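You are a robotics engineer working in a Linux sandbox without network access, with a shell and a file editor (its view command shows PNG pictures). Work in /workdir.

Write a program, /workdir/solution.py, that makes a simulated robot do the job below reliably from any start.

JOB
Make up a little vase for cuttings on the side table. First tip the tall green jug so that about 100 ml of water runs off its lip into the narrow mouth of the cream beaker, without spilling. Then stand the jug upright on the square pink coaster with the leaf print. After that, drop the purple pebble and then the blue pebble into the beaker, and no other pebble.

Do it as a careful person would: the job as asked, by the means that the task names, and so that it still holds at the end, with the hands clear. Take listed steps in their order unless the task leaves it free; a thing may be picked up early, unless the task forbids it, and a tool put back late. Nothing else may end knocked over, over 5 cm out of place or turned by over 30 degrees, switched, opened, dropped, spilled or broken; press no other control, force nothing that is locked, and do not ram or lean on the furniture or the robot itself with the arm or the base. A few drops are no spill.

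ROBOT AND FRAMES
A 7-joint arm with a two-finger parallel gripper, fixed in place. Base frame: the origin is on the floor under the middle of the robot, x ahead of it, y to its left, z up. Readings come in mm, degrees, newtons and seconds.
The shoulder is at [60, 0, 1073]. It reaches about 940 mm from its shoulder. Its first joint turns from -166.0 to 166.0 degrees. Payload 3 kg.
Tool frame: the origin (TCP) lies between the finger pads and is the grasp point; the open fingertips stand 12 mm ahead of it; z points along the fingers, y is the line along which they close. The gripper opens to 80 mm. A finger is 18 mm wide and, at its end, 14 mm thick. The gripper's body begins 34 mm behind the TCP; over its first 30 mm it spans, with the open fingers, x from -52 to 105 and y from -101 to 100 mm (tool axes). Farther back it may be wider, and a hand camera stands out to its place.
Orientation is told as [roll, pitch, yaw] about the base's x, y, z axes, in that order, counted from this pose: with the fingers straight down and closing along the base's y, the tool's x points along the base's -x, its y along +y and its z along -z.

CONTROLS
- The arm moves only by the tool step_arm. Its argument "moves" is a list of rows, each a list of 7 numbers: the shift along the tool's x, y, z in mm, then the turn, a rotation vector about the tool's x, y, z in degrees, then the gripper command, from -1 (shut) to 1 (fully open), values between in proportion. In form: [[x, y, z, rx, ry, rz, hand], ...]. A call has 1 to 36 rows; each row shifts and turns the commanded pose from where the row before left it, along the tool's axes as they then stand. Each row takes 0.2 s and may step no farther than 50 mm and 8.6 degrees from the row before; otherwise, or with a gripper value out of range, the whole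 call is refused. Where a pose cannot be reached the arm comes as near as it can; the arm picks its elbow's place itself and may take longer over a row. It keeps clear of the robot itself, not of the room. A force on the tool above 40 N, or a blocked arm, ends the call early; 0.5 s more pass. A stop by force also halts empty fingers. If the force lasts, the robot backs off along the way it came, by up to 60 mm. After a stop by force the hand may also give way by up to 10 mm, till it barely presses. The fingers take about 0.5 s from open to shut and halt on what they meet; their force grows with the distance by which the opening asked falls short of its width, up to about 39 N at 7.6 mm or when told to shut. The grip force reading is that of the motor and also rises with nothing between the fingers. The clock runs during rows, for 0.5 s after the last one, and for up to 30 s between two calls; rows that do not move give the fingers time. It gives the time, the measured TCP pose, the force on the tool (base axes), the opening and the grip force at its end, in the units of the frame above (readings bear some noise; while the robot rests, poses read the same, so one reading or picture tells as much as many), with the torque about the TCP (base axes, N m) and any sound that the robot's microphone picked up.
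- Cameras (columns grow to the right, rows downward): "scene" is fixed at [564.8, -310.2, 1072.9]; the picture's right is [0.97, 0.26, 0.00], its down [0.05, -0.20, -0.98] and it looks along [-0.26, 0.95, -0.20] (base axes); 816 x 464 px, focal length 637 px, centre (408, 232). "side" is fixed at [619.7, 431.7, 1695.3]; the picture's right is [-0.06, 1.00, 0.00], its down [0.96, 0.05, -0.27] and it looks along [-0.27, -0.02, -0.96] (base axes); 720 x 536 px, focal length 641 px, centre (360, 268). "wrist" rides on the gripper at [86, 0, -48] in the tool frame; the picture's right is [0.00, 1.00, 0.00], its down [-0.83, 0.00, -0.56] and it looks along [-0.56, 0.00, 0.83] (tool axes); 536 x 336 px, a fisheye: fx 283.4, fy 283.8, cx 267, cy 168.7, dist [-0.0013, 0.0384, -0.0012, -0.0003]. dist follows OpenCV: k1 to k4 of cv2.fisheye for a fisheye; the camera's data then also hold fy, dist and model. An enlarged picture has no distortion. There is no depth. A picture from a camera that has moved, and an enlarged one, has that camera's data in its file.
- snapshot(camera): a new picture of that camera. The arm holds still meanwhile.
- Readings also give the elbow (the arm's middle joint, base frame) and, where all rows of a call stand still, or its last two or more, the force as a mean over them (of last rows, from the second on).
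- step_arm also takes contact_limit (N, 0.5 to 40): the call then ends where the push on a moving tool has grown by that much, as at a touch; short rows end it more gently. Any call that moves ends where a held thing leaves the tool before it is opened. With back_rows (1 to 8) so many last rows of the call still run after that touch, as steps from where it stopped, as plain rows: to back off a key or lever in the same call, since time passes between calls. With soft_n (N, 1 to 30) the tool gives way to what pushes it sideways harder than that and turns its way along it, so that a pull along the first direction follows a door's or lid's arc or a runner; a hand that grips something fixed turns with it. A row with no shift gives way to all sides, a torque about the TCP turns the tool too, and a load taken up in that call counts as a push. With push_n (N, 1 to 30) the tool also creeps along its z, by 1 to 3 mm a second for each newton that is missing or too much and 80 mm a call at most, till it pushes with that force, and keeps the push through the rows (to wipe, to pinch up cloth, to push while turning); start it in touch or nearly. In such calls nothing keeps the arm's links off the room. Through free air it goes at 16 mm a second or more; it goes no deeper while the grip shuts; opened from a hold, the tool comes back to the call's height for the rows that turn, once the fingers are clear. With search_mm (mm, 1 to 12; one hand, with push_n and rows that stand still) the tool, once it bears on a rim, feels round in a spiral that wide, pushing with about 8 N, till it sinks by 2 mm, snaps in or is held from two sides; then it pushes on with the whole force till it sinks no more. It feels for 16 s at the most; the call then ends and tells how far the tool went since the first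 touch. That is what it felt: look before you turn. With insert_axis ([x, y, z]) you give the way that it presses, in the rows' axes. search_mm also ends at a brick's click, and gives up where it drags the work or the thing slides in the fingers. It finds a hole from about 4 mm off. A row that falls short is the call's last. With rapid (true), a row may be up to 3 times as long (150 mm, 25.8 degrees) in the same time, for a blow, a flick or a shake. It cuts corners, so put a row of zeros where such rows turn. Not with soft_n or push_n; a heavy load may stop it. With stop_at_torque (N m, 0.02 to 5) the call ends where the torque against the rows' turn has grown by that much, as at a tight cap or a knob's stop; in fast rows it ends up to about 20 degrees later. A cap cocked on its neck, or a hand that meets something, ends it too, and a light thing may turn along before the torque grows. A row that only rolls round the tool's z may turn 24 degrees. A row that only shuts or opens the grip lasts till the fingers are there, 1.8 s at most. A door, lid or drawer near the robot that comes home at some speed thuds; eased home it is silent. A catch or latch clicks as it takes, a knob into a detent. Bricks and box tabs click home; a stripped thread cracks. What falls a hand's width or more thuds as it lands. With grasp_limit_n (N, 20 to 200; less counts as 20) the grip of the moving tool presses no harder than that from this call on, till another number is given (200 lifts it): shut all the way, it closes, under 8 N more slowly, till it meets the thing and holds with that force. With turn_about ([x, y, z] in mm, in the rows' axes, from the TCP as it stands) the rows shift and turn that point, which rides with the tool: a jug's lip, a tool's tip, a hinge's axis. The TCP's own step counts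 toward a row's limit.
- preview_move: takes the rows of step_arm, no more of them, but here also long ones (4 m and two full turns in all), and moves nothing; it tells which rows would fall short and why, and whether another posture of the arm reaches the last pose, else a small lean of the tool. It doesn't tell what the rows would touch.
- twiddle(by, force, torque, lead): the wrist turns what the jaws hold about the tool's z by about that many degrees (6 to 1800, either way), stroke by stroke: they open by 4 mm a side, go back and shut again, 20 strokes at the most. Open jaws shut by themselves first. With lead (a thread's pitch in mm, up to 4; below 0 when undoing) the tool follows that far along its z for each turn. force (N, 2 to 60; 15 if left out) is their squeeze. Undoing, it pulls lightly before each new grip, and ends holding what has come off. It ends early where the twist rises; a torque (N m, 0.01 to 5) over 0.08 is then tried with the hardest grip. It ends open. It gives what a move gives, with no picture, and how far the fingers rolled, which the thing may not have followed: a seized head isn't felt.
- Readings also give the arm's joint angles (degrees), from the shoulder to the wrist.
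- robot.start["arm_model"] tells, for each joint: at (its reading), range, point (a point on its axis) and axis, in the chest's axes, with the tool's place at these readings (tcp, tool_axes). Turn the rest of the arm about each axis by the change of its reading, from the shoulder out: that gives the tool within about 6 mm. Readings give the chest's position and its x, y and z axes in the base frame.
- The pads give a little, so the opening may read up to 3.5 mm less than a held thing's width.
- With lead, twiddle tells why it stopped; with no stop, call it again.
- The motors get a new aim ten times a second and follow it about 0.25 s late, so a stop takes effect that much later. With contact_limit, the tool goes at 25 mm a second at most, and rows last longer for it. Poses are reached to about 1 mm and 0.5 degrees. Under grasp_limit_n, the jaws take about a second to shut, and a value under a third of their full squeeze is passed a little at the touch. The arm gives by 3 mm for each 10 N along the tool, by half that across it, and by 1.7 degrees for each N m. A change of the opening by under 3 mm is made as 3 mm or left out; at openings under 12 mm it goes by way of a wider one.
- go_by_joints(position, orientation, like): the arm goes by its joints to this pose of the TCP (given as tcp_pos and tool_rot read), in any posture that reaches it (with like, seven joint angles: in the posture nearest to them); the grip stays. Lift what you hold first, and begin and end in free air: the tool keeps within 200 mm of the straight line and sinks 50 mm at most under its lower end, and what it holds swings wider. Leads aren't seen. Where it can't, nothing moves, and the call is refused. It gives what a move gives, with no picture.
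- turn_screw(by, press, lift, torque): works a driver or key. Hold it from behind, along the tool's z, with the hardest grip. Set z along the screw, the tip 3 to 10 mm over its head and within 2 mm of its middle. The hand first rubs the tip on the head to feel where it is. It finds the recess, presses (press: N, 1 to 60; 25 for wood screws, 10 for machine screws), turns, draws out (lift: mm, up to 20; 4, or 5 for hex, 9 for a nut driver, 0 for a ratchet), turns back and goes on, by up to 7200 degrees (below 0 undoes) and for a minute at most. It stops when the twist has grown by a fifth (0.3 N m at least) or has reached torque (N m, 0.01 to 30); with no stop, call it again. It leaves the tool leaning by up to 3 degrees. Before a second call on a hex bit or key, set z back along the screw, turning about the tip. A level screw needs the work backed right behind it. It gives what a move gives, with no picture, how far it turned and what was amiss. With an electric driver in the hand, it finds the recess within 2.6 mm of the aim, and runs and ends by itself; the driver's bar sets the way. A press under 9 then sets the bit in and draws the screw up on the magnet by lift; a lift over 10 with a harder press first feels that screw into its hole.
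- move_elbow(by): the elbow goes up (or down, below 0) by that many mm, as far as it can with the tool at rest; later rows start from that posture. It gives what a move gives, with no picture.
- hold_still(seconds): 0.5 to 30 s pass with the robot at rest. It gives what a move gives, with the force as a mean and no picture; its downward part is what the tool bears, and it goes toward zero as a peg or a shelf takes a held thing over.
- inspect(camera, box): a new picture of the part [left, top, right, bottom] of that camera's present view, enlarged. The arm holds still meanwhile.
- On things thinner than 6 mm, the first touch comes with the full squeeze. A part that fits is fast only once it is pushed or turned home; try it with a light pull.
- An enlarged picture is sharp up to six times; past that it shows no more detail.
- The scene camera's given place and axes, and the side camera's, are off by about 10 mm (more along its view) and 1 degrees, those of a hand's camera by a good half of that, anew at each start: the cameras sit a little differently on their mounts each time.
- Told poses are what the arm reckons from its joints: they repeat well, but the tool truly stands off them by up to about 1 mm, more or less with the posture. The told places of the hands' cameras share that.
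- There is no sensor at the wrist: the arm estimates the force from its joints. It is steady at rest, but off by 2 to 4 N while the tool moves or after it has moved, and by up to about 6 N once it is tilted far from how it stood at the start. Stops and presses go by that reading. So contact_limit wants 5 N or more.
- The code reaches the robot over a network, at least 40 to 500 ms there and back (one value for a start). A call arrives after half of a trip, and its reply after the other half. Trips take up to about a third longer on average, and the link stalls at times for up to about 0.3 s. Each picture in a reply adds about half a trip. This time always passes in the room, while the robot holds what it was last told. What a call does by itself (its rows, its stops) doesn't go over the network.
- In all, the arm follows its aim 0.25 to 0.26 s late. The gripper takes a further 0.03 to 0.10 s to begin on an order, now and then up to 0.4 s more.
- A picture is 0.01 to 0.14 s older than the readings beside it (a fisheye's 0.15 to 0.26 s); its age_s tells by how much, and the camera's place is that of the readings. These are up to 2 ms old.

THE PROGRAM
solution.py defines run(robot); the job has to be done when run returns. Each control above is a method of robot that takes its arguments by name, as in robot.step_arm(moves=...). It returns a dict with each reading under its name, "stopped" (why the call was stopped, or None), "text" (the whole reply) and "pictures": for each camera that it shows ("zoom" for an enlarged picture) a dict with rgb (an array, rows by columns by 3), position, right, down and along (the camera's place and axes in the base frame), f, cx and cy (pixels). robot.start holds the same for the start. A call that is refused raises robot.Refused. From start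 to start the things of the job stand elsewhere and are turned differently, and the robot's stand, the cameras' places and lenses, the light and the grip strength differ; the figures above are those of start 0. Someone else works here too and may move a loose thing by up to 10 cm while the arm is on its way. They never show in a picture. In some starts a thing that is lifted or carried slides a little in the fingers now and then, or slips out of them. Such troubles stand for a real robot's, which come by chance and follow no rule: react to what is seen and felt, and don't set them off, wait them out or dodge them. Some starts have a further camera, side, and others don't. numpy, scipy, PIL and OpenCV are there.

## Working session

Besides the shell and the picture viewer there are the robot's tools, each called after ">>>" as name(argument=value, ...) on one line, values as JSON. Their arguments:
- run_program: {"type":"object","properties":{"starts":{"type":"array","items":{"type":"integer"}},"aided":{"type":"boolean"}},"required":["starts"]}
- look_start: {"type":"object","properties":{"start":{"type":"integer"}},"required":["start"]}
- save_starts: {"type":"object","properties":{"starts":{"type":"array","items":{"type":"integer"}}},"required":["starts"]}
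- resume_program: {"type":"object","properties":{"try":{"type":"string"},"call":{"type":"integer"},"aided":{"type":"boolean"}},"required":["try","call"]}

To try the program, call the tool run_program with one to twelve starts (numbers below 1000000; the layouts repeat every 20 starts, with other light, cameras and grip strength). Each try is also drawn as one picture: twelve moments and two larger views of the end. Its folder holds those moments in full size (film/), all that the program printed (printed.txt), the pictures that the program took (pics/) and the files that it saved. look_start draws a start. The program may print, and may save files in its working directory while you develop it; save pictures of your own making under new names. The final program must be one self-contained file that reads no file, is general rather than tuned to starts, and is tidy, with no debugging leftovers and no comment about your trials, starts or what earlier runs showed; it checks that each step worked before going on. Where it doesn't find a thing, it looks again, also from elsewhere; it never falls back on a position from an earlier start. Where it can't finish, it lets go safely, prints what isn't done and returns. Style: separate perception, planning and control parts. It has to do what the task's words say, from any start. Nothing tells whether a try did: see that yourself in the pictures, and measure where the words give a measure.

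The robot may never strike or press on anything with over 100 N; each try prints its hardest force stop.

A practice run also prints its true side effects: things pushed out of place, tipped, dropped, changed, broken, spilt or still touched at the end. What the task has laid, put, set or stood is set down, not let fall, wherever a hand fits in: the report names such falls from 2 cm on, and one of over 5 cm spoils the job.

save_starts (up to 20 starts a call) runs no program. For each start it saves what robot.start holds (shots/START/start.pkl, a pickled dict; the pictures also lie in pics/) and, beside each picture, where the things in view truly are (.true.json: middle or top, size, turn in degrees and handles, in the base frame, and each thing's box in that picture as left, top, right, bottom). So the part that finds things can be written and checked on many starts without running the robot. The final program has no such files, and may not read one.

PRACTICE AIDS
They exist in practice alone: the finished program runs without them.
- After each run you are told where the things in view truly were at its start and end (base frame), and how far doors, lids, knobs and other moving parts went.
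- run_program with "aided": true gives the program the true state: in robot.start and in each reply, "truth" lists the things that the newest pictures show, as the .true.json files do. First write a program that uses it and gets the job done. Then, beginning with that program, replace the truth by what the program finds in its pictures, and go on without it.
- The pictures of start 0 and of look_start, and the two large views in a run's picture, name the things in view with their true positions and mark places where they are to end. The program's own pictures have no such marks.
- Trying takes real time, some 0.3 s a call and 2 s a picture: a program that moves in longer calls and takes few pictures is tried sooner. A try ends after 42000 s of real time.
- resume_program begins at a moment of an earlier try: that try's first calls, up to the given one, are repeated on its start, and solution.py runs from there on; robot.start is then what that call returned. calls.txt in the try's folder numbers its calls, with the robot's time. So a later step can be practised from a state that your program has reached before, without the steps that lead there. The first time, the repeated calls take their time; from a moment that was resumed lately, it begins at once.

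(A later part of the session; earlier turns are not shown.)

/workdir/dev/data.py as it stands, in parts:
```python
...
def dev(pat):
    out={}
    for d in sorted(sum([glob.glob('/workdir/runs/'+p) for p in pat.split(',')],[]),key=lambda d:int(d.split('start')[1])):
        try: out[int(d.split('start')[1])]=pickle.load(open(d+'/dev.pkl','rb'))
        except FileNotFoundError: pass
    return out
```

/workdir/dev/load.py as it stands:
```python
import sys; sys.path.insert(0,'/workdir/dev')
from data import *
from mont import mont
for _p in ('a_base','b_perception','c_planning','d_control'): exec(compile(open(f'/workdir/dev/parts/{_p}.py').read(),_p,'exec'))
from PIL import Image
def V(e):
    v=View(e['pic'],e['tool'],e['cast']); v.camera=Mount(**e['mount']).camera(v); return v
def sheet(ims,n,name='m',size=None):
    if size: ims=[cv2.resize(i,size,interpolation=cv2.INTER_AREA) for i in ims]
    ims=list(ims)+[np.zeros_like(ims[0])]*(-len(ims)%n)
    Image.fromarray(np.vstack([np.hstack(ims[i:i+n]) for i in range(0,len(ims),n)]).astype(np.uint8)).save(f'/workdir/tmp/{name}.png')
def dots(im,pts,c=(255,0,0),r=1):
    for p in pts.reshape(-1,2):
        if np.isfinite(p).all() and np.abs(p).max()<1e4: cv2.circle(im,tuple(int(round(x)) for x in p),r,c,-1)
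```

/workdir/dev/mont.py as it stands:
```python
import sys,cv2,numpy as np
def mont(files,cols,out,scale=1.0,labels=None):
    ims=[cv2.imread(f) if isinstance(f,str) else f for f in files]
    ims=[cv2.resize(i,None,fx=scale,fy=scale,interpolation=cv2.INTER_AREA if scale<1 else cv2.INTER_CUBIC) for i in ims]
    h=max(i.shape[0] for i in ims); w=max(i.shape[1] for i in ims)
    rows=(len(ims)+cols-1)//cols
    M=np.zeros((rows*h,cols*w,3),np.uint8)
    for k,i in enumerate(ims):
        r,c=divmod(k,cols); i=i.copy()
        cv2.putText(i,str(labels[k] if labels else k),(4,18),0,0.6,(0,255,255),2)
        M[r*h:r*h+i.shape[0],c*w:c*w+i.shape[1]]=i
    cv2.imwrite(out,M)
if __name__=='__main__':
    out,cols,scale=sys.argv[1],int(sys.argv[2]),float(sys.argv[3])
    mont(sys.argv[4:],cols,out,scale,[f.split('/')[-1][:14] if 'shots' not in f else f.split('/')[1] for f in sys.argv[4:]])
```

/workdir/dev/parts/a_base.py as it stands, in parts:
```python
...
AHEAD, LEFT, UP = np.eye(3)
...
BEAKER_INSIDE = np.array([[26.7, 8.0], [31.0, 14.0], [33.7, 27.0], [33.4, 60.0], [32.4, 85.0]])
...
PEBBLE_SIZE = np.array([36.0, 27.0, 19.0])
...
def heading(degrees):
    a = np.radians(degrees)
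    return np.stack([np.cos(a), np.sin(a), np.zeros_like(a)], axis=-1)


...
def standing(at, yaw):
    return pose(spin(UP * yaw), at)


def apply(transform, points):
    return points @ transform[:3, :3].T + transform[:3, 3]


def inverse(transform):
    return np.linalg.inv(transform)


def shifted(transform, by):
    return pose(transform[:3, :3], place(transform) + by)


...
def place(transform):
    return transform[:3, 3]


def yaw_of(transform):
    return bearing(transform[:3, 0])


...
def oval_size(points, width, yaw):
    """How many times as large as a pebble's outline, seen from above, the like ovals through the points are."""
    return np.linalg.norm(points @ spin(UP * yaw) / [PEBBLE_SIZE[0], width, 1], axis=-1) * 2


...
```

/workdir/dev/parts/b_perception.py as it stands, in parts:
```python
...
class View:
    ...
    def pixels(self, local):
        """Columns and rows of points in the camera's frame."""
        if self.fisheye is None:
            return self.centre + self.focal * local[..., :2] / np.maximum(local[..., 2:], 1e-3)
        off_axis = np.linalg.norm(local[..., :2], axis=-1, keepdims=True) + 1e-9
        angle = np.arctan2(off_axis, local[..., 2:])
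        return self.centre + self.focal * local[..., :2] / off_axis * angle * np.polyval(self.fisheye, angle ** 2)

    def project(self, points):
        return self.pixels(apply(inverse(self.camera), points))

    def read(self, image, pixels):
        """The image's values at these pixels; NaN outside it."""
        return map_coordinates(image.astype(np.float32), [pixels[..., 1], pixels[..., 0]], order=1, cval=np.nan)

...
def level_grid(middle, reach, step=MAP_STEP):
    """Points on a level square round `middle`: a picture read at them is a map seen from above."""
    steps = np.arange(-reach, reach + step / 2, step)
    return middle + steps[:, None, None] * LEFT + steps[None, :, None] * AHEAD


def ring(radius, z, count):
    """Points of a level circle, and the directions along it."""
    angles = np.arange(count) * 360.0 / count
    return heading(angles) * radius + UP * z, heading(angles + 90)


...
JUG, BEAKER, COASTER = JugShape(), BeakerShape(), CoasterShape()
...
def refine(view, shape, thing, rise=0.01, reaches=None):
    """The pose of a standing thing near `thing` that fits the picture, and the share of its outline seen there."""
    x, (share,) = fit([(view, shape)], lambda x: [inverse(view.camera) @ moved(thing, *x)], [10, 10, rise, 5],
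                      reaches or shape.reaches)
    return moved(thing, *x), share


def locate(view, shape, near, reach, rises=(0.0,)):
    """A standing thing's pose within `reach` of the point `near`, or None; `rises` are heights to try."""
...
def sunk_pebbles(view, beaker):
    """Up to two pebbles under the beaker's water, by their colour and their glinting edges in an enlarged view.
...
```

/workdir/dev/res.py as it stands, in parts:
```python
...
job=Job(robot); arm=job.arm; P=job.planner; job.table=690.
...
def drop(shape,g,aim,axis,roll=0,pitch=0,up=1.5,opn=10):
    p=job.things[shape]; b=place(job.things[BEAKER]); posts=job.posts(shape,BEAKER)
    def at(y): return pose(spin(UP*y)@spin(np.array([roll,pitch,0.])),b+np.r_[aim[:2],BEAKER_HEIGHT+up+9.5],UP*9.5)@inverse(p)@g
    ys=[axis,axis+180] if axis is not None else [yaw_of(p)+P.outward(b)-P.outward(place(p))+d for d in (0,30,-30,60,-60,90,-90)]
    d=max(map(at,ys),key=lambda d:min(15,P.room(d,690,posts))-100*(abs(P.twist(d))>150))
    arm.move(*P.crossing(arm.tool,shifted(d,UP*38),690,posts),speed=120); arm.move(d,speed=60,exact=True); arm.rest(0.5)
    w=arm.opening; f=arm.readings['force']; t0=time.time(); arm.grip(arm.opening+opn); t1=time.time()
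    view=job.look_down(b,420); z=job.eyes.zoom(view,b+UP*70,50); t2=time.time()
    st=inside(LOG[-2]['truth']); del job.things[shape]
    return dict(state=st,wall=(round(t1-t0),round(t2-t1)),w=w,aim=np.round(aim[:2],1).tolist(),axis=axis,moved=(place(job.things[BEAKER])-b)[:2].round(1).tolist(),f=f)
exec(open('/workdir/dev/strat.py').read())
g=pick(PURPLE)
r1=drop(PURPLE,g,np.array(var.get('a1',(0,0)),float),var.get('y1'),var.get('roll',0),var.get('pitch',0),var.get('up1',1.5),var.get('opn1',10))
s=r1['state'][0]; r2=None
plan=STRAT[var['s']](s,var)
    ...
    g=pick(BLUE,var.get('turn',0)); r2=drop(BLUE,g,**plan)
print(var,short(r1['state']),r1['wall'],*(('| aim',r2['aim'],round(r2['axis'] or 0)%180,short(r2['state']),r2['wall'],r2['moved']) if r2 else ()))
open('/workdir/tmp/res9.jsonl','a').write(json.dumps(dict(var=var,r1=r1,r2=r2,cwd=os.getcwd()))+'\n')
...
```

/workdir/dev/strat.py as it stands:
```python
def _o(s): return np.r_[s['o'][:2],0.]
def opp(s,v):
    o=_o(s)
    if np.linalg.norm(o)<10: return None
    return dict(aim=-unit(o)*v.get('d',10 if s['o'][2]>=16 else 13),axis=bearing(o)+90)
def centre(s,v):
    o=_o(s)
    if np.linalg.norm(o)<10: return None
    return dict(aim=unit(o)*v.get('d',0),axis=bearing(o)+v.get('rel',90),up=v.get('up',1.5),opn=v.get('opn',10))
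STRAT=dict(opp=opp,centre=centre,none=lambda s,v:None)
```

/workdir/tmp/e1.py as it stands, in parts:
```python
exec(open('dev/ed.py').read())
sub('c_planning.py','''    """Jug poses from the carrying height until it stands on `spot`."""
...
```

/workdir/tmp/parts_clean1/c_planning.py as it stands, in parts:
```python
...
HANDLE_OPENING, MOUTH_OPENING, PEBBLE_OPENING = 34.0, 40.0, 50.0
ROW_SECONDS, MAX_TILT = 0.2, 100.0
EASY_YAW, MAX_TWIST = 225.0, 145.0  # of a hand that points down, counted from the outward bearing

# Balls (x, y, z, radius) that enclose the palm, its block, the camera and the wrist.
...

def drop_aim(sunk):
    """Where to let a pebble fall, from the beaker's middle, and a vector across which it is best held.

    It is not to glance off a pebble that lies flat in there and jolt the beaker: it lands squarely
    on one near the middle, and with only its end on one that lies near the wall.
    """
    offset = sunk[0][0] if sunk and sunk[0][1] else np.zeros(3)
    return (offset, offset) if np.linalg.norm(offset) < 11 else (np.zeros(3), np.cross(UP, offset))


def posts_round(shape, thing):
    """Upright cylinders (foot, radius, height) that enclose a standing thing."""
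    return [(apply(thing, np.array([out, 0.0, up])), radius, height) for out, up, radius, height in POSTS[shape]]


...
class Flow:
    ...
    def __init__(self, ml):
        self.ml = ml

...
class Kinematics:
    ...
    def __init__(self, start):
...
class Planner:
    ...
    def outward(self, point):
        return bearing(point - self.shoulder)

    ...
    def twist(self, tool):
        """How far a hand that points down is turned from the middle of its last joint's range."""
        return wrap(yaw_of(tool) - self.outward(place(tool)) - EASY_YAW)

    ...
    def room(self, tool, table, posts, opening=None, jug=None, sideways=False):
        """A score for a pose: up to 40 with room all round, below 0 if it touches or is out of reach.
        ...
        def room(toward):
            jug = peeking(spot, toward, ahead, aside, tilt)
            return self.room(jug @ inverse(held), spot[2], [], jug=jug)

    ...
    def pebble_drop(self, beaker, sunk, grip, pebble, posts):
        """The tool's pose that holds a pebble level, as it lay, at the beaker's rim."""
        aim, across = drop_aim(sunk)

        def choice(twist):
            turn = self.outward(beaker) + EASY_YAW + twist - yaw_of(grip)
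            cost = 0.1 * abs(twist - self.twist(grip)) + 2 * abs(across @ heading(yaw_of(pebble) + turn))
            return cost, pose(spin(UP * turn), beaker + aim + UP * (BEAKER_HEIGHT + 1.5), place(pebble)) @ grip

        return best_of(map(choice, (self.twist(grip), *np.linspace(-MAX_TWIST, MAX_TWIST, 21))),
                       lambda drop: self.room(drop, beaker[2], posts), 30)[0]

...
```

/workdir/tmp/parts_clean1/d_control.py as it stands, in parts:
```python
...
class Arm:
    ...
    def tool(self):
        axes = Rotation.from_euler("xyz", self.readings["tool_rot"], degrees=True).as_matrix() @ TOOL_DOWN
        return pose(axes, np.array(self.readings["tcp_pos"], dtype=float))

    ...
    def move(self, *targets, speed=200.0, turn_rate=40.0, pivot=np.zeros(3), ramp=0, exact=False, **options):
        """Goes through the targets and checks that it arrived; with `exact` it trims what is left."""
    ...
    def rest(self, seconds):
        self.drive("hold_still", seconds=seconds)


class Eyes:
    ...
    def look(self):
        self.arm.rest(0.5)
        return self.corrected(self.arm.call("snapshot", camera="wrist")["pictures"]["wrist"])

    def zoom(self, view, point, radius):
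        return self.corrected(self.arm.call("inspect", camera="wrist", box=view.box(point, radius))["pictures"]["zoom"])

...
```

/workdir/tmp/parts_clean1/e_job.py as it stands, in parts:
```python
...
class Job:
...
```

```bash
cd /workdir && python3 - <<'E'
exec(open('dev/ed.py').read())
s=open('dev/parts/c_planning.py').read()
a=s.index('def drop_aim('); b=s.index('def posts_round')
s=s[:a]+'''def drop_aim(sunk, yaw):
    """Where, from the beaker's middle, to let a pebble with that yaw fall; and by how many mm it is short of room.

    A pebble that glances off another or off the wall jolts the beaker. So it is to land squarely
    on one that lies flat near the middle, and else on the free floor beside it.
    """
    if not sunk:
        return np.zeros(3), 0.0
    offset, width, other_yaw = sunk[0]
    if width == PEBBLE_SIZE[1] and np.linalg.norm(offset) < STACK_WITHIN:
        return offset, abs(offset @ heading(yaw)) / 4
    outline = apply(standing(np.zeros(3), yaw), ring(0.5, 0, 32)[0] * PEBBLE_SIZE)
    aims = level_grid(np.zeros(3), 14, 0.5).reshape(-1, 1, 3)
    to_other = (oval_size(aims + np.vstack([outline, outline / 2]) - offset, width, other_yaw).min(axis=1) - 1) * width / 2
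    to_wall = BEAKER_INSIDE[0, 0] - np.linalg.norm(aims + outline, axis=-1).max(axis=1)
    short = np.maximum(0, 3 - to_other) + 2 * np.maximum(0, -to_wall) + 0.1 * np.linalg.norm(aims[:, 0], axis=1)
    return aims[short.argmin(), 0], short.min()


'''+s[b:]
s=s.replace('''        aim, across = drop_aim(sunk)

        def choice(twist):
            turn = self.outward(beaker) + EASY_YAW + twist - yaw_of(grip)
            cost = 0.1 * abs(twist - self.twist(grip)) + 2 * abs(across @ heading(yaw_of(pebble) + turn))
''','''        def choice(twist):
            turn = self.outward(beaker) + EASY_YAW + twist - yaw_of(grip)
            aim, short = drop_aim(sunk, yaw_of(pebble) + turn)
            cost = 0.05 * abs(twist - self.twist(grip)) + 8 * short
''')
s=s.replace("ROW_SECONDS, MAX_TILT = 0.2, 100.0\n","ROW_SECONDS, MAX_TILT = 0.2, 100.0\nSTACK_WITHIN = 9.5\n")
open('dev/parts/c_planning.py','w').write(s)
s=open('dev/res9.py').read()
s=s.replace("    d=max(map(at,ys),key=lambda d:min(15,P.room(d,690,posts))-100*(abs(P.twist(d))>150))\n",
"""    if aim is None:
        d=P.pebble_drop(b,job.sunk,g,p,posts); q=d@inverse(g)@p; aim=place(q)-b; axis=yaw_of(q)
    else: d=max(map(at,ys),key=lambda d:min(15,P.room(d,690,posts))-100*(abs(P.twist(d))>150))
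""")
s=s.replace("z=job.eyes.zoom(view,b+UP*70,50); t2=time.time()","t2=time.time(); bk=locate(view,BEAKER,b,40); z=job.eyes.zoom(view,place(bk)+UP*70,50); job.sunk=[(o-[0.5,1.3,0],w_,y_) for o,w_,y_ in sunk_pebbles(z,bk)]")
s=s.replace("return dict(state=st,","return dict(seen=[(o[:2].round(1).tolist(),w_,y_) for o,w_,y_ in job.sunk],state=st,")
s=s.replace("s=r1['state'][0]; r2=None","s=(r1['state'] or [None])[0]; r2=None")
s=s.replace("print(var,short(r1['state']),","print(short(r1['state']),r1['seen'],").replace(",r2['moved'])",")")
open('dev/res9.py','w').write(s)
open('dev/strat.py','a').write('''
def plan(s,v):
    Job.__init__.__globals__['STACK_WITHIN']=v.get('sw',9.5)
    return dict(aim=None,axis=None)
STRAT['p']=plan
''')
E
cp dev/res9.py dev/res.py; dev/build.sh parts/z_dev.py resume.py
python3 - <<'E'
exec(open('/workdir/dev/load.py').read())
import time
for s in [((0,10,0),27,0),((0,12,0),27,0),((0,14,0),27,20),((0,11,0),27,50),((0,12,0),24,0),((0,16,0),20,0),((0,17,0),27,70),((0,4,0),20,0),((0,8,0),24,90)]:
    t=time.time(); r=[(round(drop_aim([(np.array(s[0],float),*s[1:])],y)[1],1),y,drop_aim([(np.array(s[0],float),*s[1:])],y)[0][:2].tolist()) for y in range(0,180,15)]
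    print(s,sorted(r)[:2],max(r),round(time.time()-t,2))
E
cat > dev/resvar.txt <<'E'
[dict(s='p',a1=tuple(r*heading(b)[:2]),y1=b+90+d) for r,b,d in [(13,200,0),(12,80,20),(11,300,-30),(13,30,10),(10,140,60),(12,250,0),(11,110,-15),(14,340,0)]]
E
rm -rf tmp/rslot*
```

```text
1717 /workdir/solution.py
((0, 10, 0), 27, 0) [(np.float64(8.3), 0, [-1.0, -13.0]), (np.float64(8.5), 15, [4.0, -12.5])] (np.float64(12.5), 105, [0.5, 8.0]) 0.43
((0, 12, 0), 27, 0) [(np.float64(6.3), 0, [-1.0, -13.0]), (np.float64(6.6), 15, [4.0, -12.5])] (np.float64(12.4), 105, [0.0, -1.0]) 0.42
((0, 14, 0), 27, 20) [(np.float64(4.6), 0, [1.0, -13.0]), (np.float64(4.6), 15, [4.0, -12.5])] (np.float64(12.2), 90, [0.5, 0.5]) 0.42
((0, 11, 0), 27, 50) [(np.float64(8.7), 15, [4.0, -12.5]), (np.float64(8.7), 30, [6.5, -11.5])] (np.float64(12.5), 105, [1.0, 9.0]) 0.42
((0, 12, 0), 24, 0) [(np.float64(4.8), 0, [-1.0, -13.0]), (np.float64(5.2), 15, [4.0, -12.5])] (np.float64(11.0), 105, [0.5, -1.0]) 0.41
((0, 16, 0), 20, 0) [(np.float64(1.0), 0, [0.0, -10.5]), (np.float64(1.1), 15, [0.0, -11.0])] (np.float64(7.2), 90, [2.5, -8.5]) 0.42
((0, 17, 0), 27, 70) [(np.float64(4.8), 15, [4.0, -12.5]), (np.float64(4.9), 0, [0.0, -13.0])] (np.float64(10.9), 90, [9.0, -6.0]) 0.41
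((0, 4, 0), 20, 0) [(np.float64(8.4), 0, [0.0, 3.5]), (np.float64(8.6), 15, [0.0, 4.0])] (np.float64(9.5), 105, [0.0, 3.5]) 0.41
((0, 8, 0), 24, 90) [(np.float64(9.8), 90, [0.0, 8.0]), (np.float64(10.1), 75, [0.0, 8.0])] (np.float64(11.2), 165, [-2.5, -12.5]) 0.43
```

>>> resume_program(try="104_start614", call=121, aided=true)

```text
start 614: the program ran to its end; ended at 238 s after 29 calls; force stops 0; side effects: none; picture: runs/115_start614/film.png
truly, at the start (base frame, mm): enamel jug middle [532.0, 436.0, 805.0], turned -45.0 degrees; stoneware beaker middle [455.0, 583.0, 732.0], turned -3.0 degrees; printed coaster middle [698.0, 593.0, 692.0], turned -133.0 degrees; polished pebble middle [365.0, 447.0, 699.0], turned 32.0 degrees; polished pebble middle [324.0, 585.0, 699.0], turned 119.0 degrees
truly, at the end (base frame, mm): enamel jug middle [683.0, 570.0, 810.0], turned 148.0 degrees; stoneware beaker middle [455.0, 583.0, 732.0], turned -3.0 degrees; polished pebble middle [448.0, 575.0, 703.0], turned 146.0 degrees; polished pebble middle [477.0, 711.0, 699.0], turned -135.0 degrees; side table middle [505.0, 556.0, 347.0], turned -135.0 degrees
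(9,17,20)t107 y172 [([8.0, 16.2], 24, 170)] (5, 11) | aim [-5.0, -10.0] 144 (9,17,20)t108 y172 (-7,-8,13)t0 y146 (4, 8)
```

>>> resume_program(try="104_start614", call=121, aided=true)

```text
start 614: the program ran to its end; ended at 243 s after 29 calls; force stops 0; side effects: none; picture: runs/116_start614/film.png
truly, at the start (base frame, mm): enamel jug middle [532.0, 436.0, 805.0], turned -45.0 degrees; stoneware beaker middle [455.0, 583.0, 732.0], turned -3.0 degrees; printed coaster middle [698.0, 593.0, 692.0], turned -133.0 degrees; polished pebble middle [365.0, 447.0, 699.0], turned 32.0 degrees; polished pebble middle [324.0, 585.0, 699.0], turned 119.0 degrees
truly, at the end (base frame, mm): enamel jug middle [683.0, 570.0, 810.0], turned 148.0 degrees; stoneware beaker middle [455.0, 583.0, 732.0], turned -3.0 degrees; polished pebble middle [459.0, 570.0, 707.0], turned 24.0 degrees; polished pebble middle [477.0, 711.0, 699.0], turned -135.0 degrees; side table middle [505.0, 556.0, 347.0], turned -135.0 degrees
(-2,12,13)t0 y28 [([-3.5, 10.2], 27, 20)] (6, 9) | aim [6.5, -11.5] 28 (-3,12,13)t0 y23 (4,-13,17)t18 y24 (4, 9)
```

>>> resume_program(try="104_start614", call=121, aided=true)

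```text
start 614: the program ran to its end; ended at 241 s after 29 calls; force stops 0; side effects: none; picture: runs/117_start614/film.png
truly, at the start (base frame, mm): enamel jug middle [532.0, 436.0, 805.0], turned -45.0 degrees; stoneware beaker middle [455.0, 583.0, 732.0], turned -3.0 degrees; printed coaster middle [698.0, 593.0, 692.0], turned -133.0 degrees; polished pebble middle [365.0, 447.0, 699.0], turned 32.0 degrees; polished pebble middle [324.0, 585.0, 699.0], turned 119.0 degrees
truly, at the end (base frame, mm): enamel jug middle [683.0, 570.0, 810.0], turned 148.0 degrees; stoneware beaker middle [455.0, 583.0, 732.0], turned -3.0 degrees; polished pebble middle [443.0, 588.0, 704.0], turned 62.0 degrees; polished pebble middle [477.0, 711.0, 699.0], turned -135.0 degrees; side table middle [505.0, 556.0, 347.0], turned -135.0 degrees
(10,-6,13)t168 y43 [([9.5, -4.8], 27, 40)] (5, 9) | aim [-11.0, 7.5] 57 (10,-10,13)t168 y59 (-12,5,14)t4 y62 (3, 10)
```

>>> resume_program(try="104_start614", call=121, aided=true)

```text
start 614: the program ran to its end; ended at 237 s after 29 calls; force stops 0; side effects: none; picture: runs/118_start614/film.png
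truly, at the start (base frame, mm): enamel jug middle [532.0, 436.0, 805.0], turned -45.0 degrees; stoneware beaker middle [455.0, 583.0, 732.0], turned -3.0 degrees; printed coaster middle [698.0, 593.0, 692.0], turned -133.0 degrees; polished pebble middle [365.0, 447.0, 699.0], turned 32.0 degrees; polished pebble middle [324.0, 585.0, 699.0], turned 119.0 degrees
truly, at the end (base frame, mm): enamel jug middle [683.0, 570.0, 810.0], turned 148.0 degrees; stoneware beaker middle [455.0, 583.0, 732.0], turned -3.0 degrees; polished pebble middle [441.0, 575.0, 707.0], turned 117.0 degrees; polished pebble middle [477.0, 711.0, 699.0], turned -135.0 degrees; side table middle [505.0, 556.0, 347.0], turned -135.0 degrees
(6,7,13)t0 y172 [([3.5, 6.7], 27, 170)] (4, 9) | aim [3.5, 6.7] 144 (8,6,13)t0 y170 (-14,-8,17)t74 y117 (4, 9)
```

>>> resume_program(try="104_start614", call=121, aided=true)

```text
start 614: the program ran to its end; ended at 237 s after 29 calls; force stops 0; side effects: none; picture: runs/119_start614/film.png
truly, at the start (base frame, mm): enamel jug middle [532.0, 436.0, 805.0], turned -45.0 degrees; stoneware beaker middle [455.0, 583.0, 732.0], turned -3.0 degrees; printed coaster middle [698.0, 593.0, 692.0], turned -133.0 degrees; polished pebble middle [365.0, 447.0, 699.0], turned 32.0 degrees; polished pebble middle [324.0, 585.0, 699.0], turned 119.0 degrees
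truly, at the end (base frame, mm): enamel jug middle [683.0, 570.0, 810.0], turned 148.0 degrees; stoneware beaker middle [455.0, 583.0, 732.0], turned -3.0 degrees; polished pebble middle [454.0, 570.0, 704.0], turned 167.0 degrees; polished pebble middle [477.0, 711.0, 699.0], turned -135.0 degrees; side table middle [505.0, 556.0, 347.0], turned -135.0 degrees
(-5,13,17)t144 y142 [([-4.5, 11.2], 27, 140)] (6, 11) | aim [-1.5, -13.0] 173 (0,13,16)t151 y171 (-1,-13,14)t1 y167 (4, 9)
```

>>> resume_program(try="104_start614", call=121, aided=true)

```text
start 614: the program ran to its end; ended at 242 s after 30 calls; force stops 0; side effects: none; picture: runs/120_start614/film.png
truly, at the start (base frame, mm): enamel jug middle [532.0, 436.0, 805.0], turned -45.0 degrees; stoneware beaker middle [455.0, 583.0, 732.0], turned -3.0 degrees; printed coaster middle [698.0, 593.0, 692.0], turned -133.0 degrees; polished pebble middle [365.0, 447.0, 699.0], turned 32.0 degrees; polished pebble middle [324.0, 585.0, 699.0], turned 119.0 degrees
truly, at the end (base frame, mm): enamel jug middle [683.0, 570.0, 810.0], turned 148.0 degrees; stoneware beaker middle [455.0, 583.0, 732.0], turned -3.0 degrees; polished pebble middle [448.0, 597.0, 708.0], turned 24.0 degrees; polished pebble middle [477.0, 711.0, 699.0], turned -135.0 degrees; side table middle [505.0, 556.0, 347.0], turned -135.0 degrees
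(2,-3,13)t0 y19 [([2.5, -2.8], 27, 20)] (4, 10) | aim [2.5, -2.8] 43 (4,-6,13)t0 y26 (-7,14,18)t66 y24 (4, 9)
```

>>> resume_program(try="104_start614", call=121, aided=true)

```text
start 614: the program ran to its end; ended at 243 s after 30 calls; force stops 0; side effects: none; picture: runs/121_start614/film.png
truly, at the start (base frame, mm): enamel jug middle [532.0, 436.0, 805.0], turned -45.0 degrees; stoneware beaker middle [455.0, 583.0, 732.0], turned -3.0 degrees; printed coaster middle [698.0, 593.0, 692.0], turned -133.0 degrees; polished pebble middle [365.0, 447.0, 699.0], turned 32.0 degrees; polished pebble middle [324.0, 585.0, 699.0], turned 119.0 degrees
truly, at the end (base frame, mm): enamel jug middle [683.0, 570.0, 810.0], turned 148.0 degrees; stoneware beaker middle [455.0, 583.0, 732.0], turned -3.0 degrees; polished pebble middle [461.0, 570.0, 708.0], turned 14.0 degrees; polished pebble middle [477.0, 711.0, 699.0], turned -135.0 degrees; side table middle [505.0, 556.0, 347.0], turned -135.0 degrees
(-4,11,13)t0 y32 [([-6.0, 9.2], 27, 30), ([9.5, 17.7], 20, 150)] (6, 9) | aim [6.5, -11.5] 28 (-4,11,13)t0 y31 (6,-13,18)t23 y14 (5, 8)
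```

>>> resume_program(try="104_start614", call=121, aided=true)

```text
start 614: the program ran to its end; ended at 239 s after 29 calls; force stops 0; side effects: spilled 104 ml or g; something was spilt; picture: runs/122_start614/film.png
truly, at the start (base frame, mm): enamel jug middle [532.0, 436.0, 805.0], turned -45.0 degrees; stoneware beaker middle [455.0, 583.0, 732.0], turned -3.0 degrees; printed coaster middle [698.0, 593.0, 692.0], turned -133.0 degrees; polished pebble middle [365.0, 447.0, 699.0], turned 32.0 degrees; polished pebble middle [324.0, 585.0, 699.0], turned 119.0 degrees
truly, at the end (base frame, mm): enamel jug middle [683.0, 570.0, 810.0], turned 148.0 degrees; stoneware beaker middle [455.0, 583.0, 732.0], turned -3.0 degrees; polished pebble middle [470.0, 582.0, 708.0], turned 84.0 degrees; polished pebble middle [444.0, 589.0, 706.0], turned 127.0 degrees; polished pebble middle [477.0, 711.0, 699.0], turned -135.0 degrees; side table middle [505.0, 556.0, 347.0], turned -135.0 degrees
(11,-6,18)t81 y109 [([9.0, -6.8], 20, 110)] (5, 11) | aim [-13.0, 1.5] 86 (15,-1,18)t81 y84 (-11,6,16)t123 y127 (45, 130)
```

```bash
cd /workdir; python3 - <<'E'
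s=open('dev/res9.py').read()
s=s.replace("arm.move(d,speed=60,exact=True); arm.rest(0.5)","arm.move(shifted(d,UP*max(0,1.5-up)),speed=60,exact=True)\n    if up<0: arm.move(d,speed=20,exact=True)\n    job.eyes.look()")
s=s.replace("t1=time.time()\n","t1=time.time(); job.eyes.look()\n")
open('dev/res9.py','w').write(s)
E
cp dev/res9.py dev/res.py
cat > dev/resvar.txt <<'E'
[dict(s='p',a1=tuple(r*heading(b)[:2]),y1=b+90+d,sw=8.5) for r,b,d in [(12,0,10),(11,45,-20),(12,120,30),(10,170,0),(12,215,-10),(9,270,45),(13,320,15),(10,60,-40)]]
E
rm -rf tmp/rslot*
```

```text
(no output)
```

>>> resume_program(try="104_start614", call=121, aided=true)

```text
start 614: the program ran to its end; ended at 242 s after 36 calls; force stops 0; side effects: none; picture: runs/123_start614/film.png
truly, at the start (base frame, mm): enamel jug middle [532.0, 436.0, 805.0], turned -45.0 degrees; stoneware beaker middle [455.0, 583.0, 732.0], turned -3.0 degrees; printed coaster middle [698.0, 593.0, 692.0], turned -133.0 degrees; polished pebble middle [365.0, 447.0, 699.0], turned 32.0 degrees; polished pebble middle [324.0, 585.0, 699.0], turned 119.0 degrees
truly, at the end (base frame, mm): enamel jug middle [683.0, 570.0, 810.0], turned 148.0 degrees; stoneware beaker middle [455.0, 583.0, 732.0], turned -3.0 degrees; polished pebble middle [442.0, 578.0, 707.0], turned 93.0 degrees; polished pebble middle [477.0, 711.0, 699.0], turned -135.0 degrees; side table middle [505.0, 556.0, 347.0], turned -135.0 degrees
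(12,-1,13)t0 y103 [([10.5, -0.8], 27, 100)] (5, 14) | aim [-13.0, -2.0] 101 (13,1,14)t6 y93 (-13,-5,17)t17 y93 (4, 12)
```

>>> resume_program(try="104_start614", call=121, aided=true)

```text
start 614: the program ran to its end; ended at 242 s after 35 calls; force stops 0; side effects: none; picture: runs/124_start614/film.png
truly, at the start (base frame, mm): enamel jug middle [532.0, 436.0, 805.0], turned -45.0 degrees; stoneware beaker middle [455.0, 583.0, 732.0], turned -3.0 degrees; printed coaster middle [698.0, 593.0, 692.0], turned -133.0 degrees; polished pebble middle [365.0, 447.0, 699.0], turned 32.0 degrees; polished pebble middle [324.0, 585.0, 699.0], turned 119.0 degrees
truly, at the end (base frame, mm): enamel jug middle [683.0, 570.0, 810.0], turned 148.0 degrees; stoneware beaker middle [455.0, 583.0, 732.0], turned -3.0 degrees; polished pebble middle [436.0, 582.0, 713.0], turned 87.0 degrees; polished pebble middle [477.0, 711.0, 699.0], turned -135.0 degrees; side table middle [505.0, 556.0, 347.0], turned -135.0 degrees
(8,-1,13)t0 y153 [([5.5, -0.8], 27, 150)] (4, 13) | aim [5.5, -0.8] 86 (9,0,13)t0 y151 (-19,-1,23)t126 y87 (4, 12)
```

>>> resume_program(try="104_start614", call=121, aided=true)

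```text
start 614: the program ran to its end; ended at 248 s after 36 calls; force stops 0; side effects: none; picture: runs/125_start614/film.png
truly, at the start (base frame, mm): enamel jug middle [532.0, 436.0, 805.0], turned -45.0 degrees; stoneware beaker middle [455.0, 583.0, 732.0], turned -3.0 degrees; printed coaster middle [698.0, 593.0, 692.0], turned -133.0 degrees; polished pebble middle [365.0, 447.0, 699.0], turned 32.0 degrees; polished pebble middle [324.0, 585.0, 699.0], turned 119.0 degrees
truly, at the end (base frame, mm): enamel jug middle [683.0, 570.0, 810.0], turned 148.0 degrees; stoneware beaker middle [455.0, 583.0, 732.0], turned -3.0 degrees; polished pebble middle [447.0, 572.0, 706.0], turned 141.0 degrees; polished pebble middle [477.0, 711.0, 699.0], turned -135.0 degrees; side table middle [505.0, 556.0, 347.0], turned -135.0 degrees
(-3,9,17)t82 y141 [([-4.0, 8.2], 20, 140)] (4, 11) | aim [-2.0, -13.0] 173 (2,16,16)t122 y170 (-8,-11,16)t26 y141 (5, 10)
```

>>> resume_program(try="104_start614", call=121, aided=true)

```text
start 614: the program ran to its end; ended at 243 s after 36 calls; force stops 0; side effects: none; picture: runs/126_start614/film.png
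truly, at the start (base frame, mm): enamel jug middle [532.0, 436.0, 805.0], turned -45.0 degrees; stoneware beaker middle [455.0, 583.0, 732.0], turned -3.0 degrees; printed coaster middle [698.0, 593.0, 692.0], turned -133.0 degrees; polished pebble middle [365.0, 447.0, 699.0], turned 32.0 degrees; polished pebble middle [324.0, 585.0, 699.0], turned 119.0 degrees
truly, at the end (base frame, mm): enamel jug middle [683.0, 570.0, 810.0], turned 148.0 degrees; stoneware beaker middle [455.0, 583.0, 732.0], turned -3.0 degrees; polished pebble middle [468.0, 579.0, 706.0], turned 78.0 degrees; polished pebble middle [477.0, 711.0, 699.0], turned -135.0 degrees; side table middle [505.0, 556.0, 347.0], turned -135.0 degrees
(-10,3,13)t0 y83 [([-11.0, 3.2], 27, 80)] (5, 13) | aim [12.5, -4.0] 72 (-12,2,14)t0 y76 (13,-4,16)t15 y78 (3, 12)
```

>>> resume_program(try="104_start614", call=121, aided=true)

```text
start 614: the program ran to its end; ended at 241 s after 35 calls; force stops 0; side effects: spilled 24 ml or g; something was spilt; picture: runs/127_start614/film.png
truly, at the start (base frame, mm): enamel jug middle [532.0, 436.0, 805.0], turned -45.0 degrees; stoneware beaker middle [455.0, 583.0, 732.0], turned -3.0 degrees; printed coaster middle [698.0, 593.0, 692.0], turned -133.0 degrees; polished pebble middle [365.0, 447.0, 699.0], turned 32.0 degrees; polished pebble middle [324.0, 585.0, 699.0], turned 119.0 degrees
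truly, at the end (base frame, mm): enamel jug middle [683.0, 570.0, 810.0], turned 148.0 degrees; stoneware beaker middle [455.0, 583.0, 732.0], turned -3.0 degrees; polished pebble middle [467.0, 588.0, 709.0], turned 81.0 degrees; polished pebble middle [477.0, 711.0, 699.0], turned -135.0 degrees; side table middle [505.0, 556.0, 347.0], turned -135.0 degrees
(-9,-5,13)t0 y117 [([-11.0, -4.8], 27, 120)] (3, 12) | aim [12.0, 5.5] 115 (-10,-7,14)t0 y118 (12,5,19)t34 y81 (36, 15)
```

>>> resume_program(try="104_start614", call=121, aided=true)

```text
start 614: the program ran to its end; ended at 243 s after 35 calls; force stops 0; side effects: none; picture: runs/128_start614/film.png
truly, at the start (base frame, mm): enamel jug middle [532.0, 436.0, 805.0], turned -45.0 degrees; stoneware beaker middle [455.0, 583.0, 732.0], turned -3.0 degrees; printed coaster middle [698.0, 593.0, 692.0], turned -133.0 degrees; polished pebble middle [365.0, 447.0, 699.0], turned 32.0 degrees; polished pebble middle [324.0, 585.0, 699.0], turned 119.0 degrees
truly, at the end (base frame, mm): enamel jug middle [683.0, 570.0, 810.0], turned 148.0 degrees; stoneware beaker middle [455.0, 583.0, 732.0], turned -3.0 degrees; polished pebble middle [448.0, 601.0, 720.0], turned 172.0 degrees; polished pebble middle [477.0, 711.0, 699.0], turned -135.0 degrees; side table middle [505.0, 556.0, 347.0], turned -135.0 degrees
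(-2,-3,13)t0 y66 [([-2.5, -1.8], 27, 70)] (4, 13) | aim [-2.5, -1.8] 115 (-1,-5,13)t0 y64 (-7,18,30)t78 y172 (3, 11)
```

>>> resume_program(try="104_start614", call=121, aided=true)

```text
start 614: the program ran to its end; ended at 243 s after 35 calls; force stops 0; side effects: none; picture: runs/129_start614/film.png
truly, at the start (base frame, mm): enamel jug middle [532.0, 436.0, 805.0], turned -45.0 degrees; stoneware beaker middle [455.0, 583.0, 732.0], turned -3.0 degrees; printed coaster middle [698.0, 593.0, 692.0], turned -133.0 degrees; polished pebble middle [365.0, 447.0, 699.0], turned 32.0 degrees; polished pebble middle [324.0, 585.0, 699.0], turned 119.0 degrees
truly, at the end (base frame, mm): enamel jug middle [683.0, 570.0, 810.0], turned 148.0 degrees; stoneware beaker middle [455.0, 583.0, 732.0], turned -3.0 degrees; polished pebble middle [443.0, 589.0, 708.0], turned 54.0 degrees; polished pebble middle [477.0, 711.0, 699.0], turned -135.0 degrees; side table middle [505.0, 556.0, 347.0], turned -135.0 degrees
(10,-8,13)t0 y65 [([8.5, -7.8], 27, 60)] (4, 14) | aim [-11.0, 7.5] 57 (10,-8,14)t4 y53 (-12,6,18)t21 y54 (4, 12)
```

>>> resume_program(try="104_start614", call=121, aided=true)

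```text
start 614: the program ran to its end; ended at 241 s after 36 calls; force stops 0; side effects: none; picture: runs/130_start614/film.png
truly, at the start (base frame, mm): enamel jug middle [532.0, 436.0, 805.0], turned -45.0 degrees; stoneware beaker middle [455.0, 583.0, 732.0], turned -3.0 degrees; printed coaster middle [698.0, 593.0, 692.0], turned -133.0 degrees; polished pebble middle [365.0, 447.0, 699.0], turned 32.0 degrees; polished pebble middle [324.0, 585.0, 699.0], turned 119.0 degrees
truly, at the end (base frame, mm): enamel jug middle [683.0, 570.0, 810.0], turned 148.0 degrees; stoneware beaker middle [455.0, 583.0, 732.0], turned -3.0 degrees; polished pebble middle [450.0, 572.0, 703.0], turned 146.0 degrees; polished pebble middle [477.0, 711.0, 699.0], turned -135.0 degrees; side table middle [505.0, 556.0, 347.0], turned -135.0 degrees
(6,17,21)t81 y167 [([3.5, 15.2], 20, 170)] (4, 13) | aim [-4.0, -11.0] 144 (5,16,21)t81 y166 (-5,-11,13)t0 y146 (4, 11)
```

```bash
cd /workdir && cat > tmp/s3.py <<'E'
exec(open('dev/load.py').read())
import glob,pickle,json,sys
r=json.loads(open('tmp/res9.jsonl').readlines()[-1]); L=pickle.load(open(r['cwd']+'/dev.pkl','rb'))
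a,b,c,d=[L[i]['pic']['rgb'] for i in (0,1,4,5)]
df=lambda a,b:np.clip(128+3*(a.astype(int)-b),0,255).astype(np.uint8)
sheet([a,b,df(a,b),c,d,df(c,d)],3,size=(402,252))
E
python3 tmp/s3.py
```

```text
(no output)
```

View /workdir/tmp/m.png

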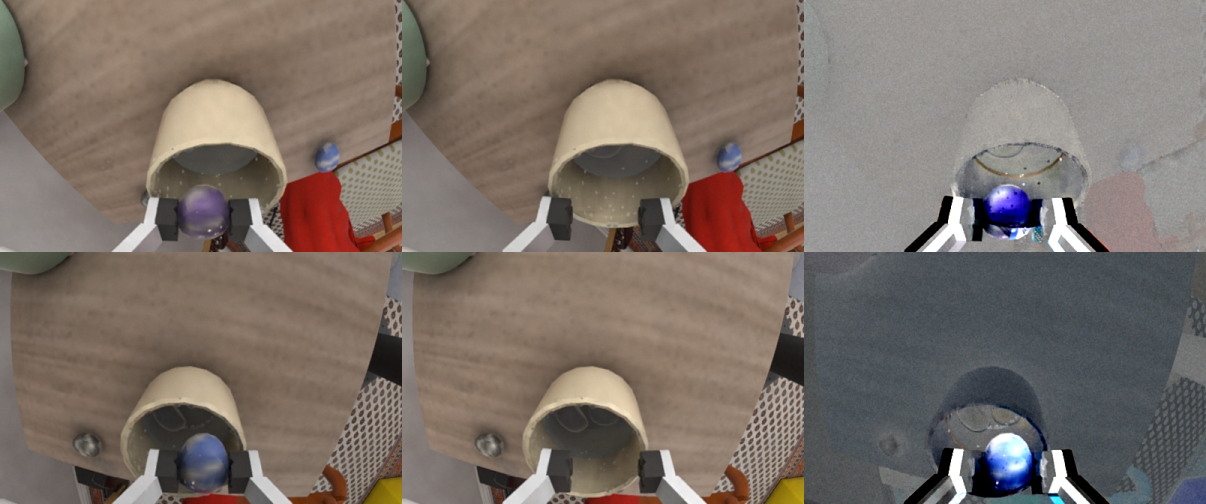

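```bash
cd /workdir && cat > tmp/s4.py <<'E'
exec(open('dev/load.py').read())
import glob,pickle,json,sys
def shift(e0,e1):
    v=V(e0); b,_=refine(v,BEAKER,e0['things']['cream beaker'],rise=3.0,reaches=(20,12,6,3))
    a,c=[cv2.GaussianBlur(np.log(e['pic']['rgb'].astype(np.float32).mean(2)+5),(0,0),1.5) for e in (e0,e1)]
    hp=lambda x:x-cv2.GaussianBlur(x,(0,0),5); a,c=hp(a),hp(c)
    gy,gx=np.gradient((a+c)/2); d=c-a
    pts=apply(b,np.vstack([ring(36.5,85,200)[0],ring(32.5,85,200)[0]]))
    pts=pts[(pts-place(b))@v.tool[:3,0]>0]
    def proj(p): return v.project(p) if hasattr(v,'project') else v.pixels(p)
    p0=proj(pts); J=[proj(pts+ax*0.5)-proj(pts-ax*0.5) for ax in (AHEAD,LEFT)]
    at=lambda im,p:map_coordinates(im,[p[:,1],p[:,0]],order=1)
    A=[];y=[]
    for o in [(i,j) for i in (-2,0,2) for j in (-2,0,2)]:
        p=p0+o; A.append(np.column_stack([at(gx,p)*j[:,0]+at(gy,p)*j[:,1] for j in J]+[at(a,p),np.ones(len(p))])); y.append(-at(d,p))
    x=np.linalg.lstsq(np.vstack(A),np.hstack(y),rcond=None)[0]
    return x[:2]
for l in open('tmp/res9.jsonl').readlines()[int(sys.argv[1]):]:
    r=json.loads(l); L=pickle.load(open(r['cwd']+'/dev.pkl','rb'))
    print(r['cwd'][-12:-9],*['%s %.2f %s|'%(np.round(s,2),np.hypot(*s),'WAKE' if sum(r[k]['wall'])>33 else '') for k,i in (('r1',0),('r2',4)) if r[k] for s in [shift(L[i],L[i+1])]])
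E
sed -n 1,50p dev/parts/b_perception.py | grep -n "def "; python3 tmp/s4.py 15
```

```text
13:    def __init__(self, picture, tool=None, cast=(0.0, 0.0)):
26:    def pixels(self, local):
34:    def project(self, points):
37:    def read(self, image, pixels):
41:    def at(self, image, points):
44:    def box(self, point, radius):
123 [0.  0.1] 0.06 | [0.1 0.2] 0.19 |
124 [-0.   0.1] 0.07 | [-0.1  0.1] 0.17 |
125 [-0.2  0.2] 0.24 | [-0.   0.1] 0.06 |
126 [0.1 0.1] 0.16 | [-0.1 -0. ] 0.12 |
127 [0.1 0.1] 0.11 | [0.1 0.2] 0.17 WAKE|
128 [ 0.  -0.1] 0.07 | [-0.1  0.4] 0.43 |
129 [-0.1  0.1] 0.12 | [ 0.2 -0.1] 0.22 |
130 [0.  0.1] 0.15 | [0.  0.2] 0.16 |
```

```bash
cd /workdir; sed -i 's/o-\[0.5,1.3,0\]/o-[-0.7,1.0,0]/' dev/res9.py; cp dev/res9.py dev/res.py
cat > dev/resvar.txt <<'E'
[dict(s='p',a1=tuple(r*heading(b)[:2]),y1=b+90+d,sw=13.5) for r,b,d in [(12,215,-10),(10,170,0),(12,0,10),(13,320,15),(12,80,20),(11,110,-15),(11,300,-30),(11,20,0),(11,190,5),(11,260,0)]]
E
rm -rf tmp/rslot*
```

```text
(no output)
```

>>> resume_program(try="104_start614", call=121, aided=true)

```text
start 614: the program ran to its end; ended at 243 s after 35 calls; force stops 0; side effects: none; picture: runs/131_start614/film.png
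truly, at the start (base frame, mm): enamel jug middle [532.0, 436.0, 805.0], turned -45.0 degrees; stoneware beaker middle [455.0, 583.0, 732.0], turned -3.0 degrees; printed coaster middle [698.0, 593.0, 692.0], turned -133.0 degrees; polished pebble middle [365.0, 447.0, 699.0], turned 32.0 degrees; polished pebble middle [324.0, 585.0, 699.0], turned 119.0 degrees
truly, at the end (base frame, mm): enamel jug middle [683.0, 570.0, 810.0], turned 148.0 degrees; stoneware beaker middle [455.0, 583.0, 732.0], turned -3.0 degrees; polished pebble middle [463.0, 574.0, 703.0], turned 42.0 degrees; polished pebble middle [477.0, 711.0, 699.0], turned -135.0 degrees; side table middle [505.0, 556.0, 347.0], turned -135.0 degrees
(-2,17,21)t96 y62 [([-1.3, 17.0], 20, 60)] (4, 13) | aim [8.5, -10.0] 43 (-2,17,21)t96 y62 (8,-9,13)t0 y42 (4, 13)
```

>>> resume_program(try="104_start614", call=121, aided=true)

```text
start 614: the program ran to its end; ended at 241 s after 35 calls; force stops 0; side effects: none; picture: runs/132_start614/film.png
truly, at the start (base frame, mm): enamel jug middle [532.0, 436.0, 805.0], turned -45.0 degrees; stoneware beaker middle [455.0, 583.0, 732.0], turned -3.0 degrees; printed coaster middle [698.0, 593.0, 692.0], turned -133.0 degrees; polished pebble middle [365.0, 447.0, 699.0], turned 32.0 degrees; polished pebble middle [324.0, 585.0, 699.0], turned 119.0 degrees
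truly, at the end (base frame, mm): enamel jug middle [683.0, 570.0, 810.0], turned 148.0 degrees; stoneware beaker middle [455.0, 583.0, 732.0], turned -3.0 degrees; polished pebble middle [453.0, 573.0, 703.0], turned 175.0 degrees; polished pebble middle [477.0, 711.0, 699.0], turned -135.0 degrees; side table middle [505.0, 556.0, 347.0], turned -135.0 degrees
(-3,19,21)t112 y84 [([0.2, 18.5], 24, 20)] (5, 17) | aim [0.0, -11.0] 173 (-3,19,21)t112 y84 (-2,-10,13)t0 y175 (4, 14)
```

>>> resume_program(try="104_start614", call=121, aided=true)

```text
start 614: the program ran to its end; ended at 242 s after 36 calls; force stops 0; side effects: none; picture: runs/133_start614/film.png
truly, at the start (base frame, mm): enamel jug middle [532.0, 436.0, 805.0], turned -45.0 degrees; stoneware beaker middle [455.0, 583.0, 732.0], turned -3.0 degrees; printed coaster middle [698.0, 593.0, 692.0], turned -133.0 degrees; polished pebble middle [365.0, 447.0, 699.0], turned 32.0 degrees; polished pebble middle [324.0, 585.0, 699.0], turned 119.0 degrees
truly, at the end (base frame, mm): enamel jug middle [683.0, 570.0, 810.0], turned 148.0 degrees; stoneware beaker middle [455.0, 583.0, 732.0], turned -3.0 degrees; polished pebble middle [439.0, 586.0, 706.0], turned 80.0 degrees; polished pebble middle [477.0, 711.0, 699.0], turned -135.0 degrees; side table middle [505.0, 556.0, 347.0], turned -135.0 degrees
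(12,-1,13)t0 y103 [([11.7, -0.5], 27, 100)] (5, 16) | aim [11.7, -0.5] 86 (12,-2,13)t0 y104 (-16,3,16)t83 y80 (6, 15)
```

>>> resume_program(try="104_start614", call=121, aided=true)

```text
start 614: the program ran to its end; ended at 243 s after 36 calls; force stops 0; side effects: none; picture: runs/134_start614/film.png
truly, at the start (base frame, mm): enamel jug middle [532.0, 436.0, 805.0], turned -45.0 degrees; stoneware beaker middle [455.0, 583.0, 732.0], turned -3.0 degrees; printed coaster middle [698.0, 593.0, 692.0], turned -133.0 degrees; polished pebble middle [365.0, 447.0, 699.0], turned 32.0 degrees; polished pebble middle [324.0, 585.0, 699.0], turned 119.0 degrees
truly, at the end (base frame, mm): enamel jug middle [683.0, 570.0, 810.0], turned 148.0 degrees; stoneware beaker middle [455.0, 583.0, 732.0], turned -3.0 degrees; polished pebble middle [466.0, 583.0, 703.0], turned 94.0 degrees; polished pebble middle [477.0, 711.0, 699.0], turned -135.0 degrees; side table middle [505.0, 556.0, 347.0], turned -135.0 degrees
(-14,-2,17)t74 y68 [([-12.8, -2.5], 24, 70)] (5, 18) | aim [13.0, -1.5] 86 (-14,-2,16)t83 y99 (11,0,13)t0 y94 (5, 17)
```

>>> resume_program(try="104_start614", call=121, aided=true)

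```text
start 614: the program ran to its end; ended at 245 s after 35 calls; force stops 0; side effects: none; picture: runs/135_start614/film.png
truly, at the start (base frame, mm): enamel jug middle [532.0, 436.0, 805.0], turned -45.0 degrees; stoneware beaker middle [455.0, 583.0, 732.0], turned -3.0 degrees; printed coaster middle [698.0, 593.0, 692.0], turned -133.0 degrees; polished pebble middle [365.0, 447.0, 699.0], turned 32.0 degrees; polished pebble middle [324.0, 585.0, 699.0], turned 119.0 degrees
truly, at the end (base frame, mm): enamel jug middle [683.0, 570.0, 810.0], turned 148.0 degrees; stoneware beaker middle [455.0, 583.0, 732.0], turned -3.0 degrees; polished pebble middle [452.0, 591.0, 703.0], turned 48.0 degrees; polished pebble middle [477.0, 711.0, 699.0], turned -135.0 degrees; side table middle [505.0, 556.0, 347.0], turned -135.0 degrees
(8,-15,16)t107 y30 [([7.7, -15.0], 24, 30)] (6, 14) | aim [-5.5, 10.5] 43 (8,-15,16)t107 y30 (-3,8,13)t0 y48 (5, 15)
```

>>> resume_program(try="104_start614", call=121, aided=true)

```text
start 614: the program ran to its end; ended at 245 s after 35 calls; force stops 0; side effects: none; picture: runs/136_start614/film.png
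truly, at the start (base frame, mm): enamel jug middle [532.0, 436.0, 805.0], turned -45.0 degrees; stoneware beaker middle [455.0, 583.0, 732.0], turned -3.0 degrees; printed coaster middle [698.0, 593.0, 692.0], turned -133.0 degrees; polished pebble middle [365.0, 447.0, 699.0], turned 32.0 degrees; polished pebble middle [324.0, 585.0, 699.0], turned 119.0 degrees
truly, at the end (base frame, mm): enamel jug middle [683.0, 570.0, 810.0], turned 148.0 degrees; stoneware beaker middle [455.0, 583.0, 732.0], turned -3.0 degrees; polished pebble middle [441.0, 594.0, 721.0], turned 37.0 degrees; polished pebble middle [477.0, 711.0, 699.0], turned -135.0 degrees; side table middle [505.0, 556.0, 347.0], turned -135.0 degrees
(-5,9,13)t0 y29 [([-5.8, 8.0], 27, 30), ([10.7, 18.0], 20, 150)] (6, 15) | aim [-5.8, 8.0] 43 (-5,9,13)t0 y30 (-14,11,31)t13 y37 (5, 16)
```

>>> resume_program(try="104_start614", call=121, aided=true)

```text
start 614: the program ran to its end; ended at 243 s after 35 calls; force stops 0; side effects: none; picture: runs/137_start614/film.png
truly, at the start (base frame, mm): enamel jug middle [532.0, 436.0, 805.0], turned -45.0 degrees; stoneware beaker middle [455.0, 583.0, 732.0], turned -3.0 degrees; printed coaster middle [698.0, 593.0, 692.0], turned -133.0 degrees; polished pebble middle [365.0, 447.0, 699.0], turned 32.0 degrees; polished pebble middle [324.0, 585.0, 699.0], turned 119.0 degrees
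truly, at the end (base frame, mm): enamel jug middle [683.0, 570.0, 810.0], turned 148.0 degrees; stoneware beaker middle [455.0, 583.0, 732.0], turned -3.0 degrees; polished pebble middle [464.0, 592.0, 703.0], turned 152.0 degrees; polished pebble middle [477.0, 711.0, 699.0], turned -135.0 degrees; side table middle [505.0, 556.0, 347.0], turned -135.0 degrees
(-4,-8,17)t82 y174 [([-3.3, -6.0], 20, 170)] (4, 16) | aim [4.0, 12.5] 159 (0,-17,16)t121 y175 (9,9,13)t168 y152 (6, 13)
```

>>> resume_program(try="104_start614", call=121, aided=true)

```text
start 614: the program ran to its end; ended at 241 s after 35 calls; force stops 0; side effects: none; picture: runs/138_start614/film.png
truly, at the start (base frame, mm): enamel jug middle [532.0, 436.0, 805.0], turned -45.0 degrees; stoneware beaker middle [455.0, 583.0, 732.0], turned -3.0 degrees; printed coaster middle [698.0, 593.0, 692.0], turned -133.0 degrees; polished pebble middle [365.0, 447.0, 699.0], turned 32.0 degrees; polished pebble middle [324.0, 585.0, 699.0], turned 119.0 degrees
truly, at the end (base frame, mm): enamel jug middle [683.0, 570.0, 810.0], turned 148.0 degrees; stoneware beaker middle [455.0, 583.0, 732.0], turned -3.0 degrees; polished pebble middle [439.0, 588.0, 707.0], turned 69.0 degrees; polished pebble middle [477.0, 711.0, 699.0], turned -135.0 degrees; side table middle [505.0, 556.0, 347.0], turned -135.0 degrees
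(8,-2,13)t0 y122 [([7.7, -1.5], 27, 120)] (6, 16) | aim [7.7, -1.5] 86 (10,-3,13)t0 y122 (-16,5,17)t75 y69 (5, 15)
```

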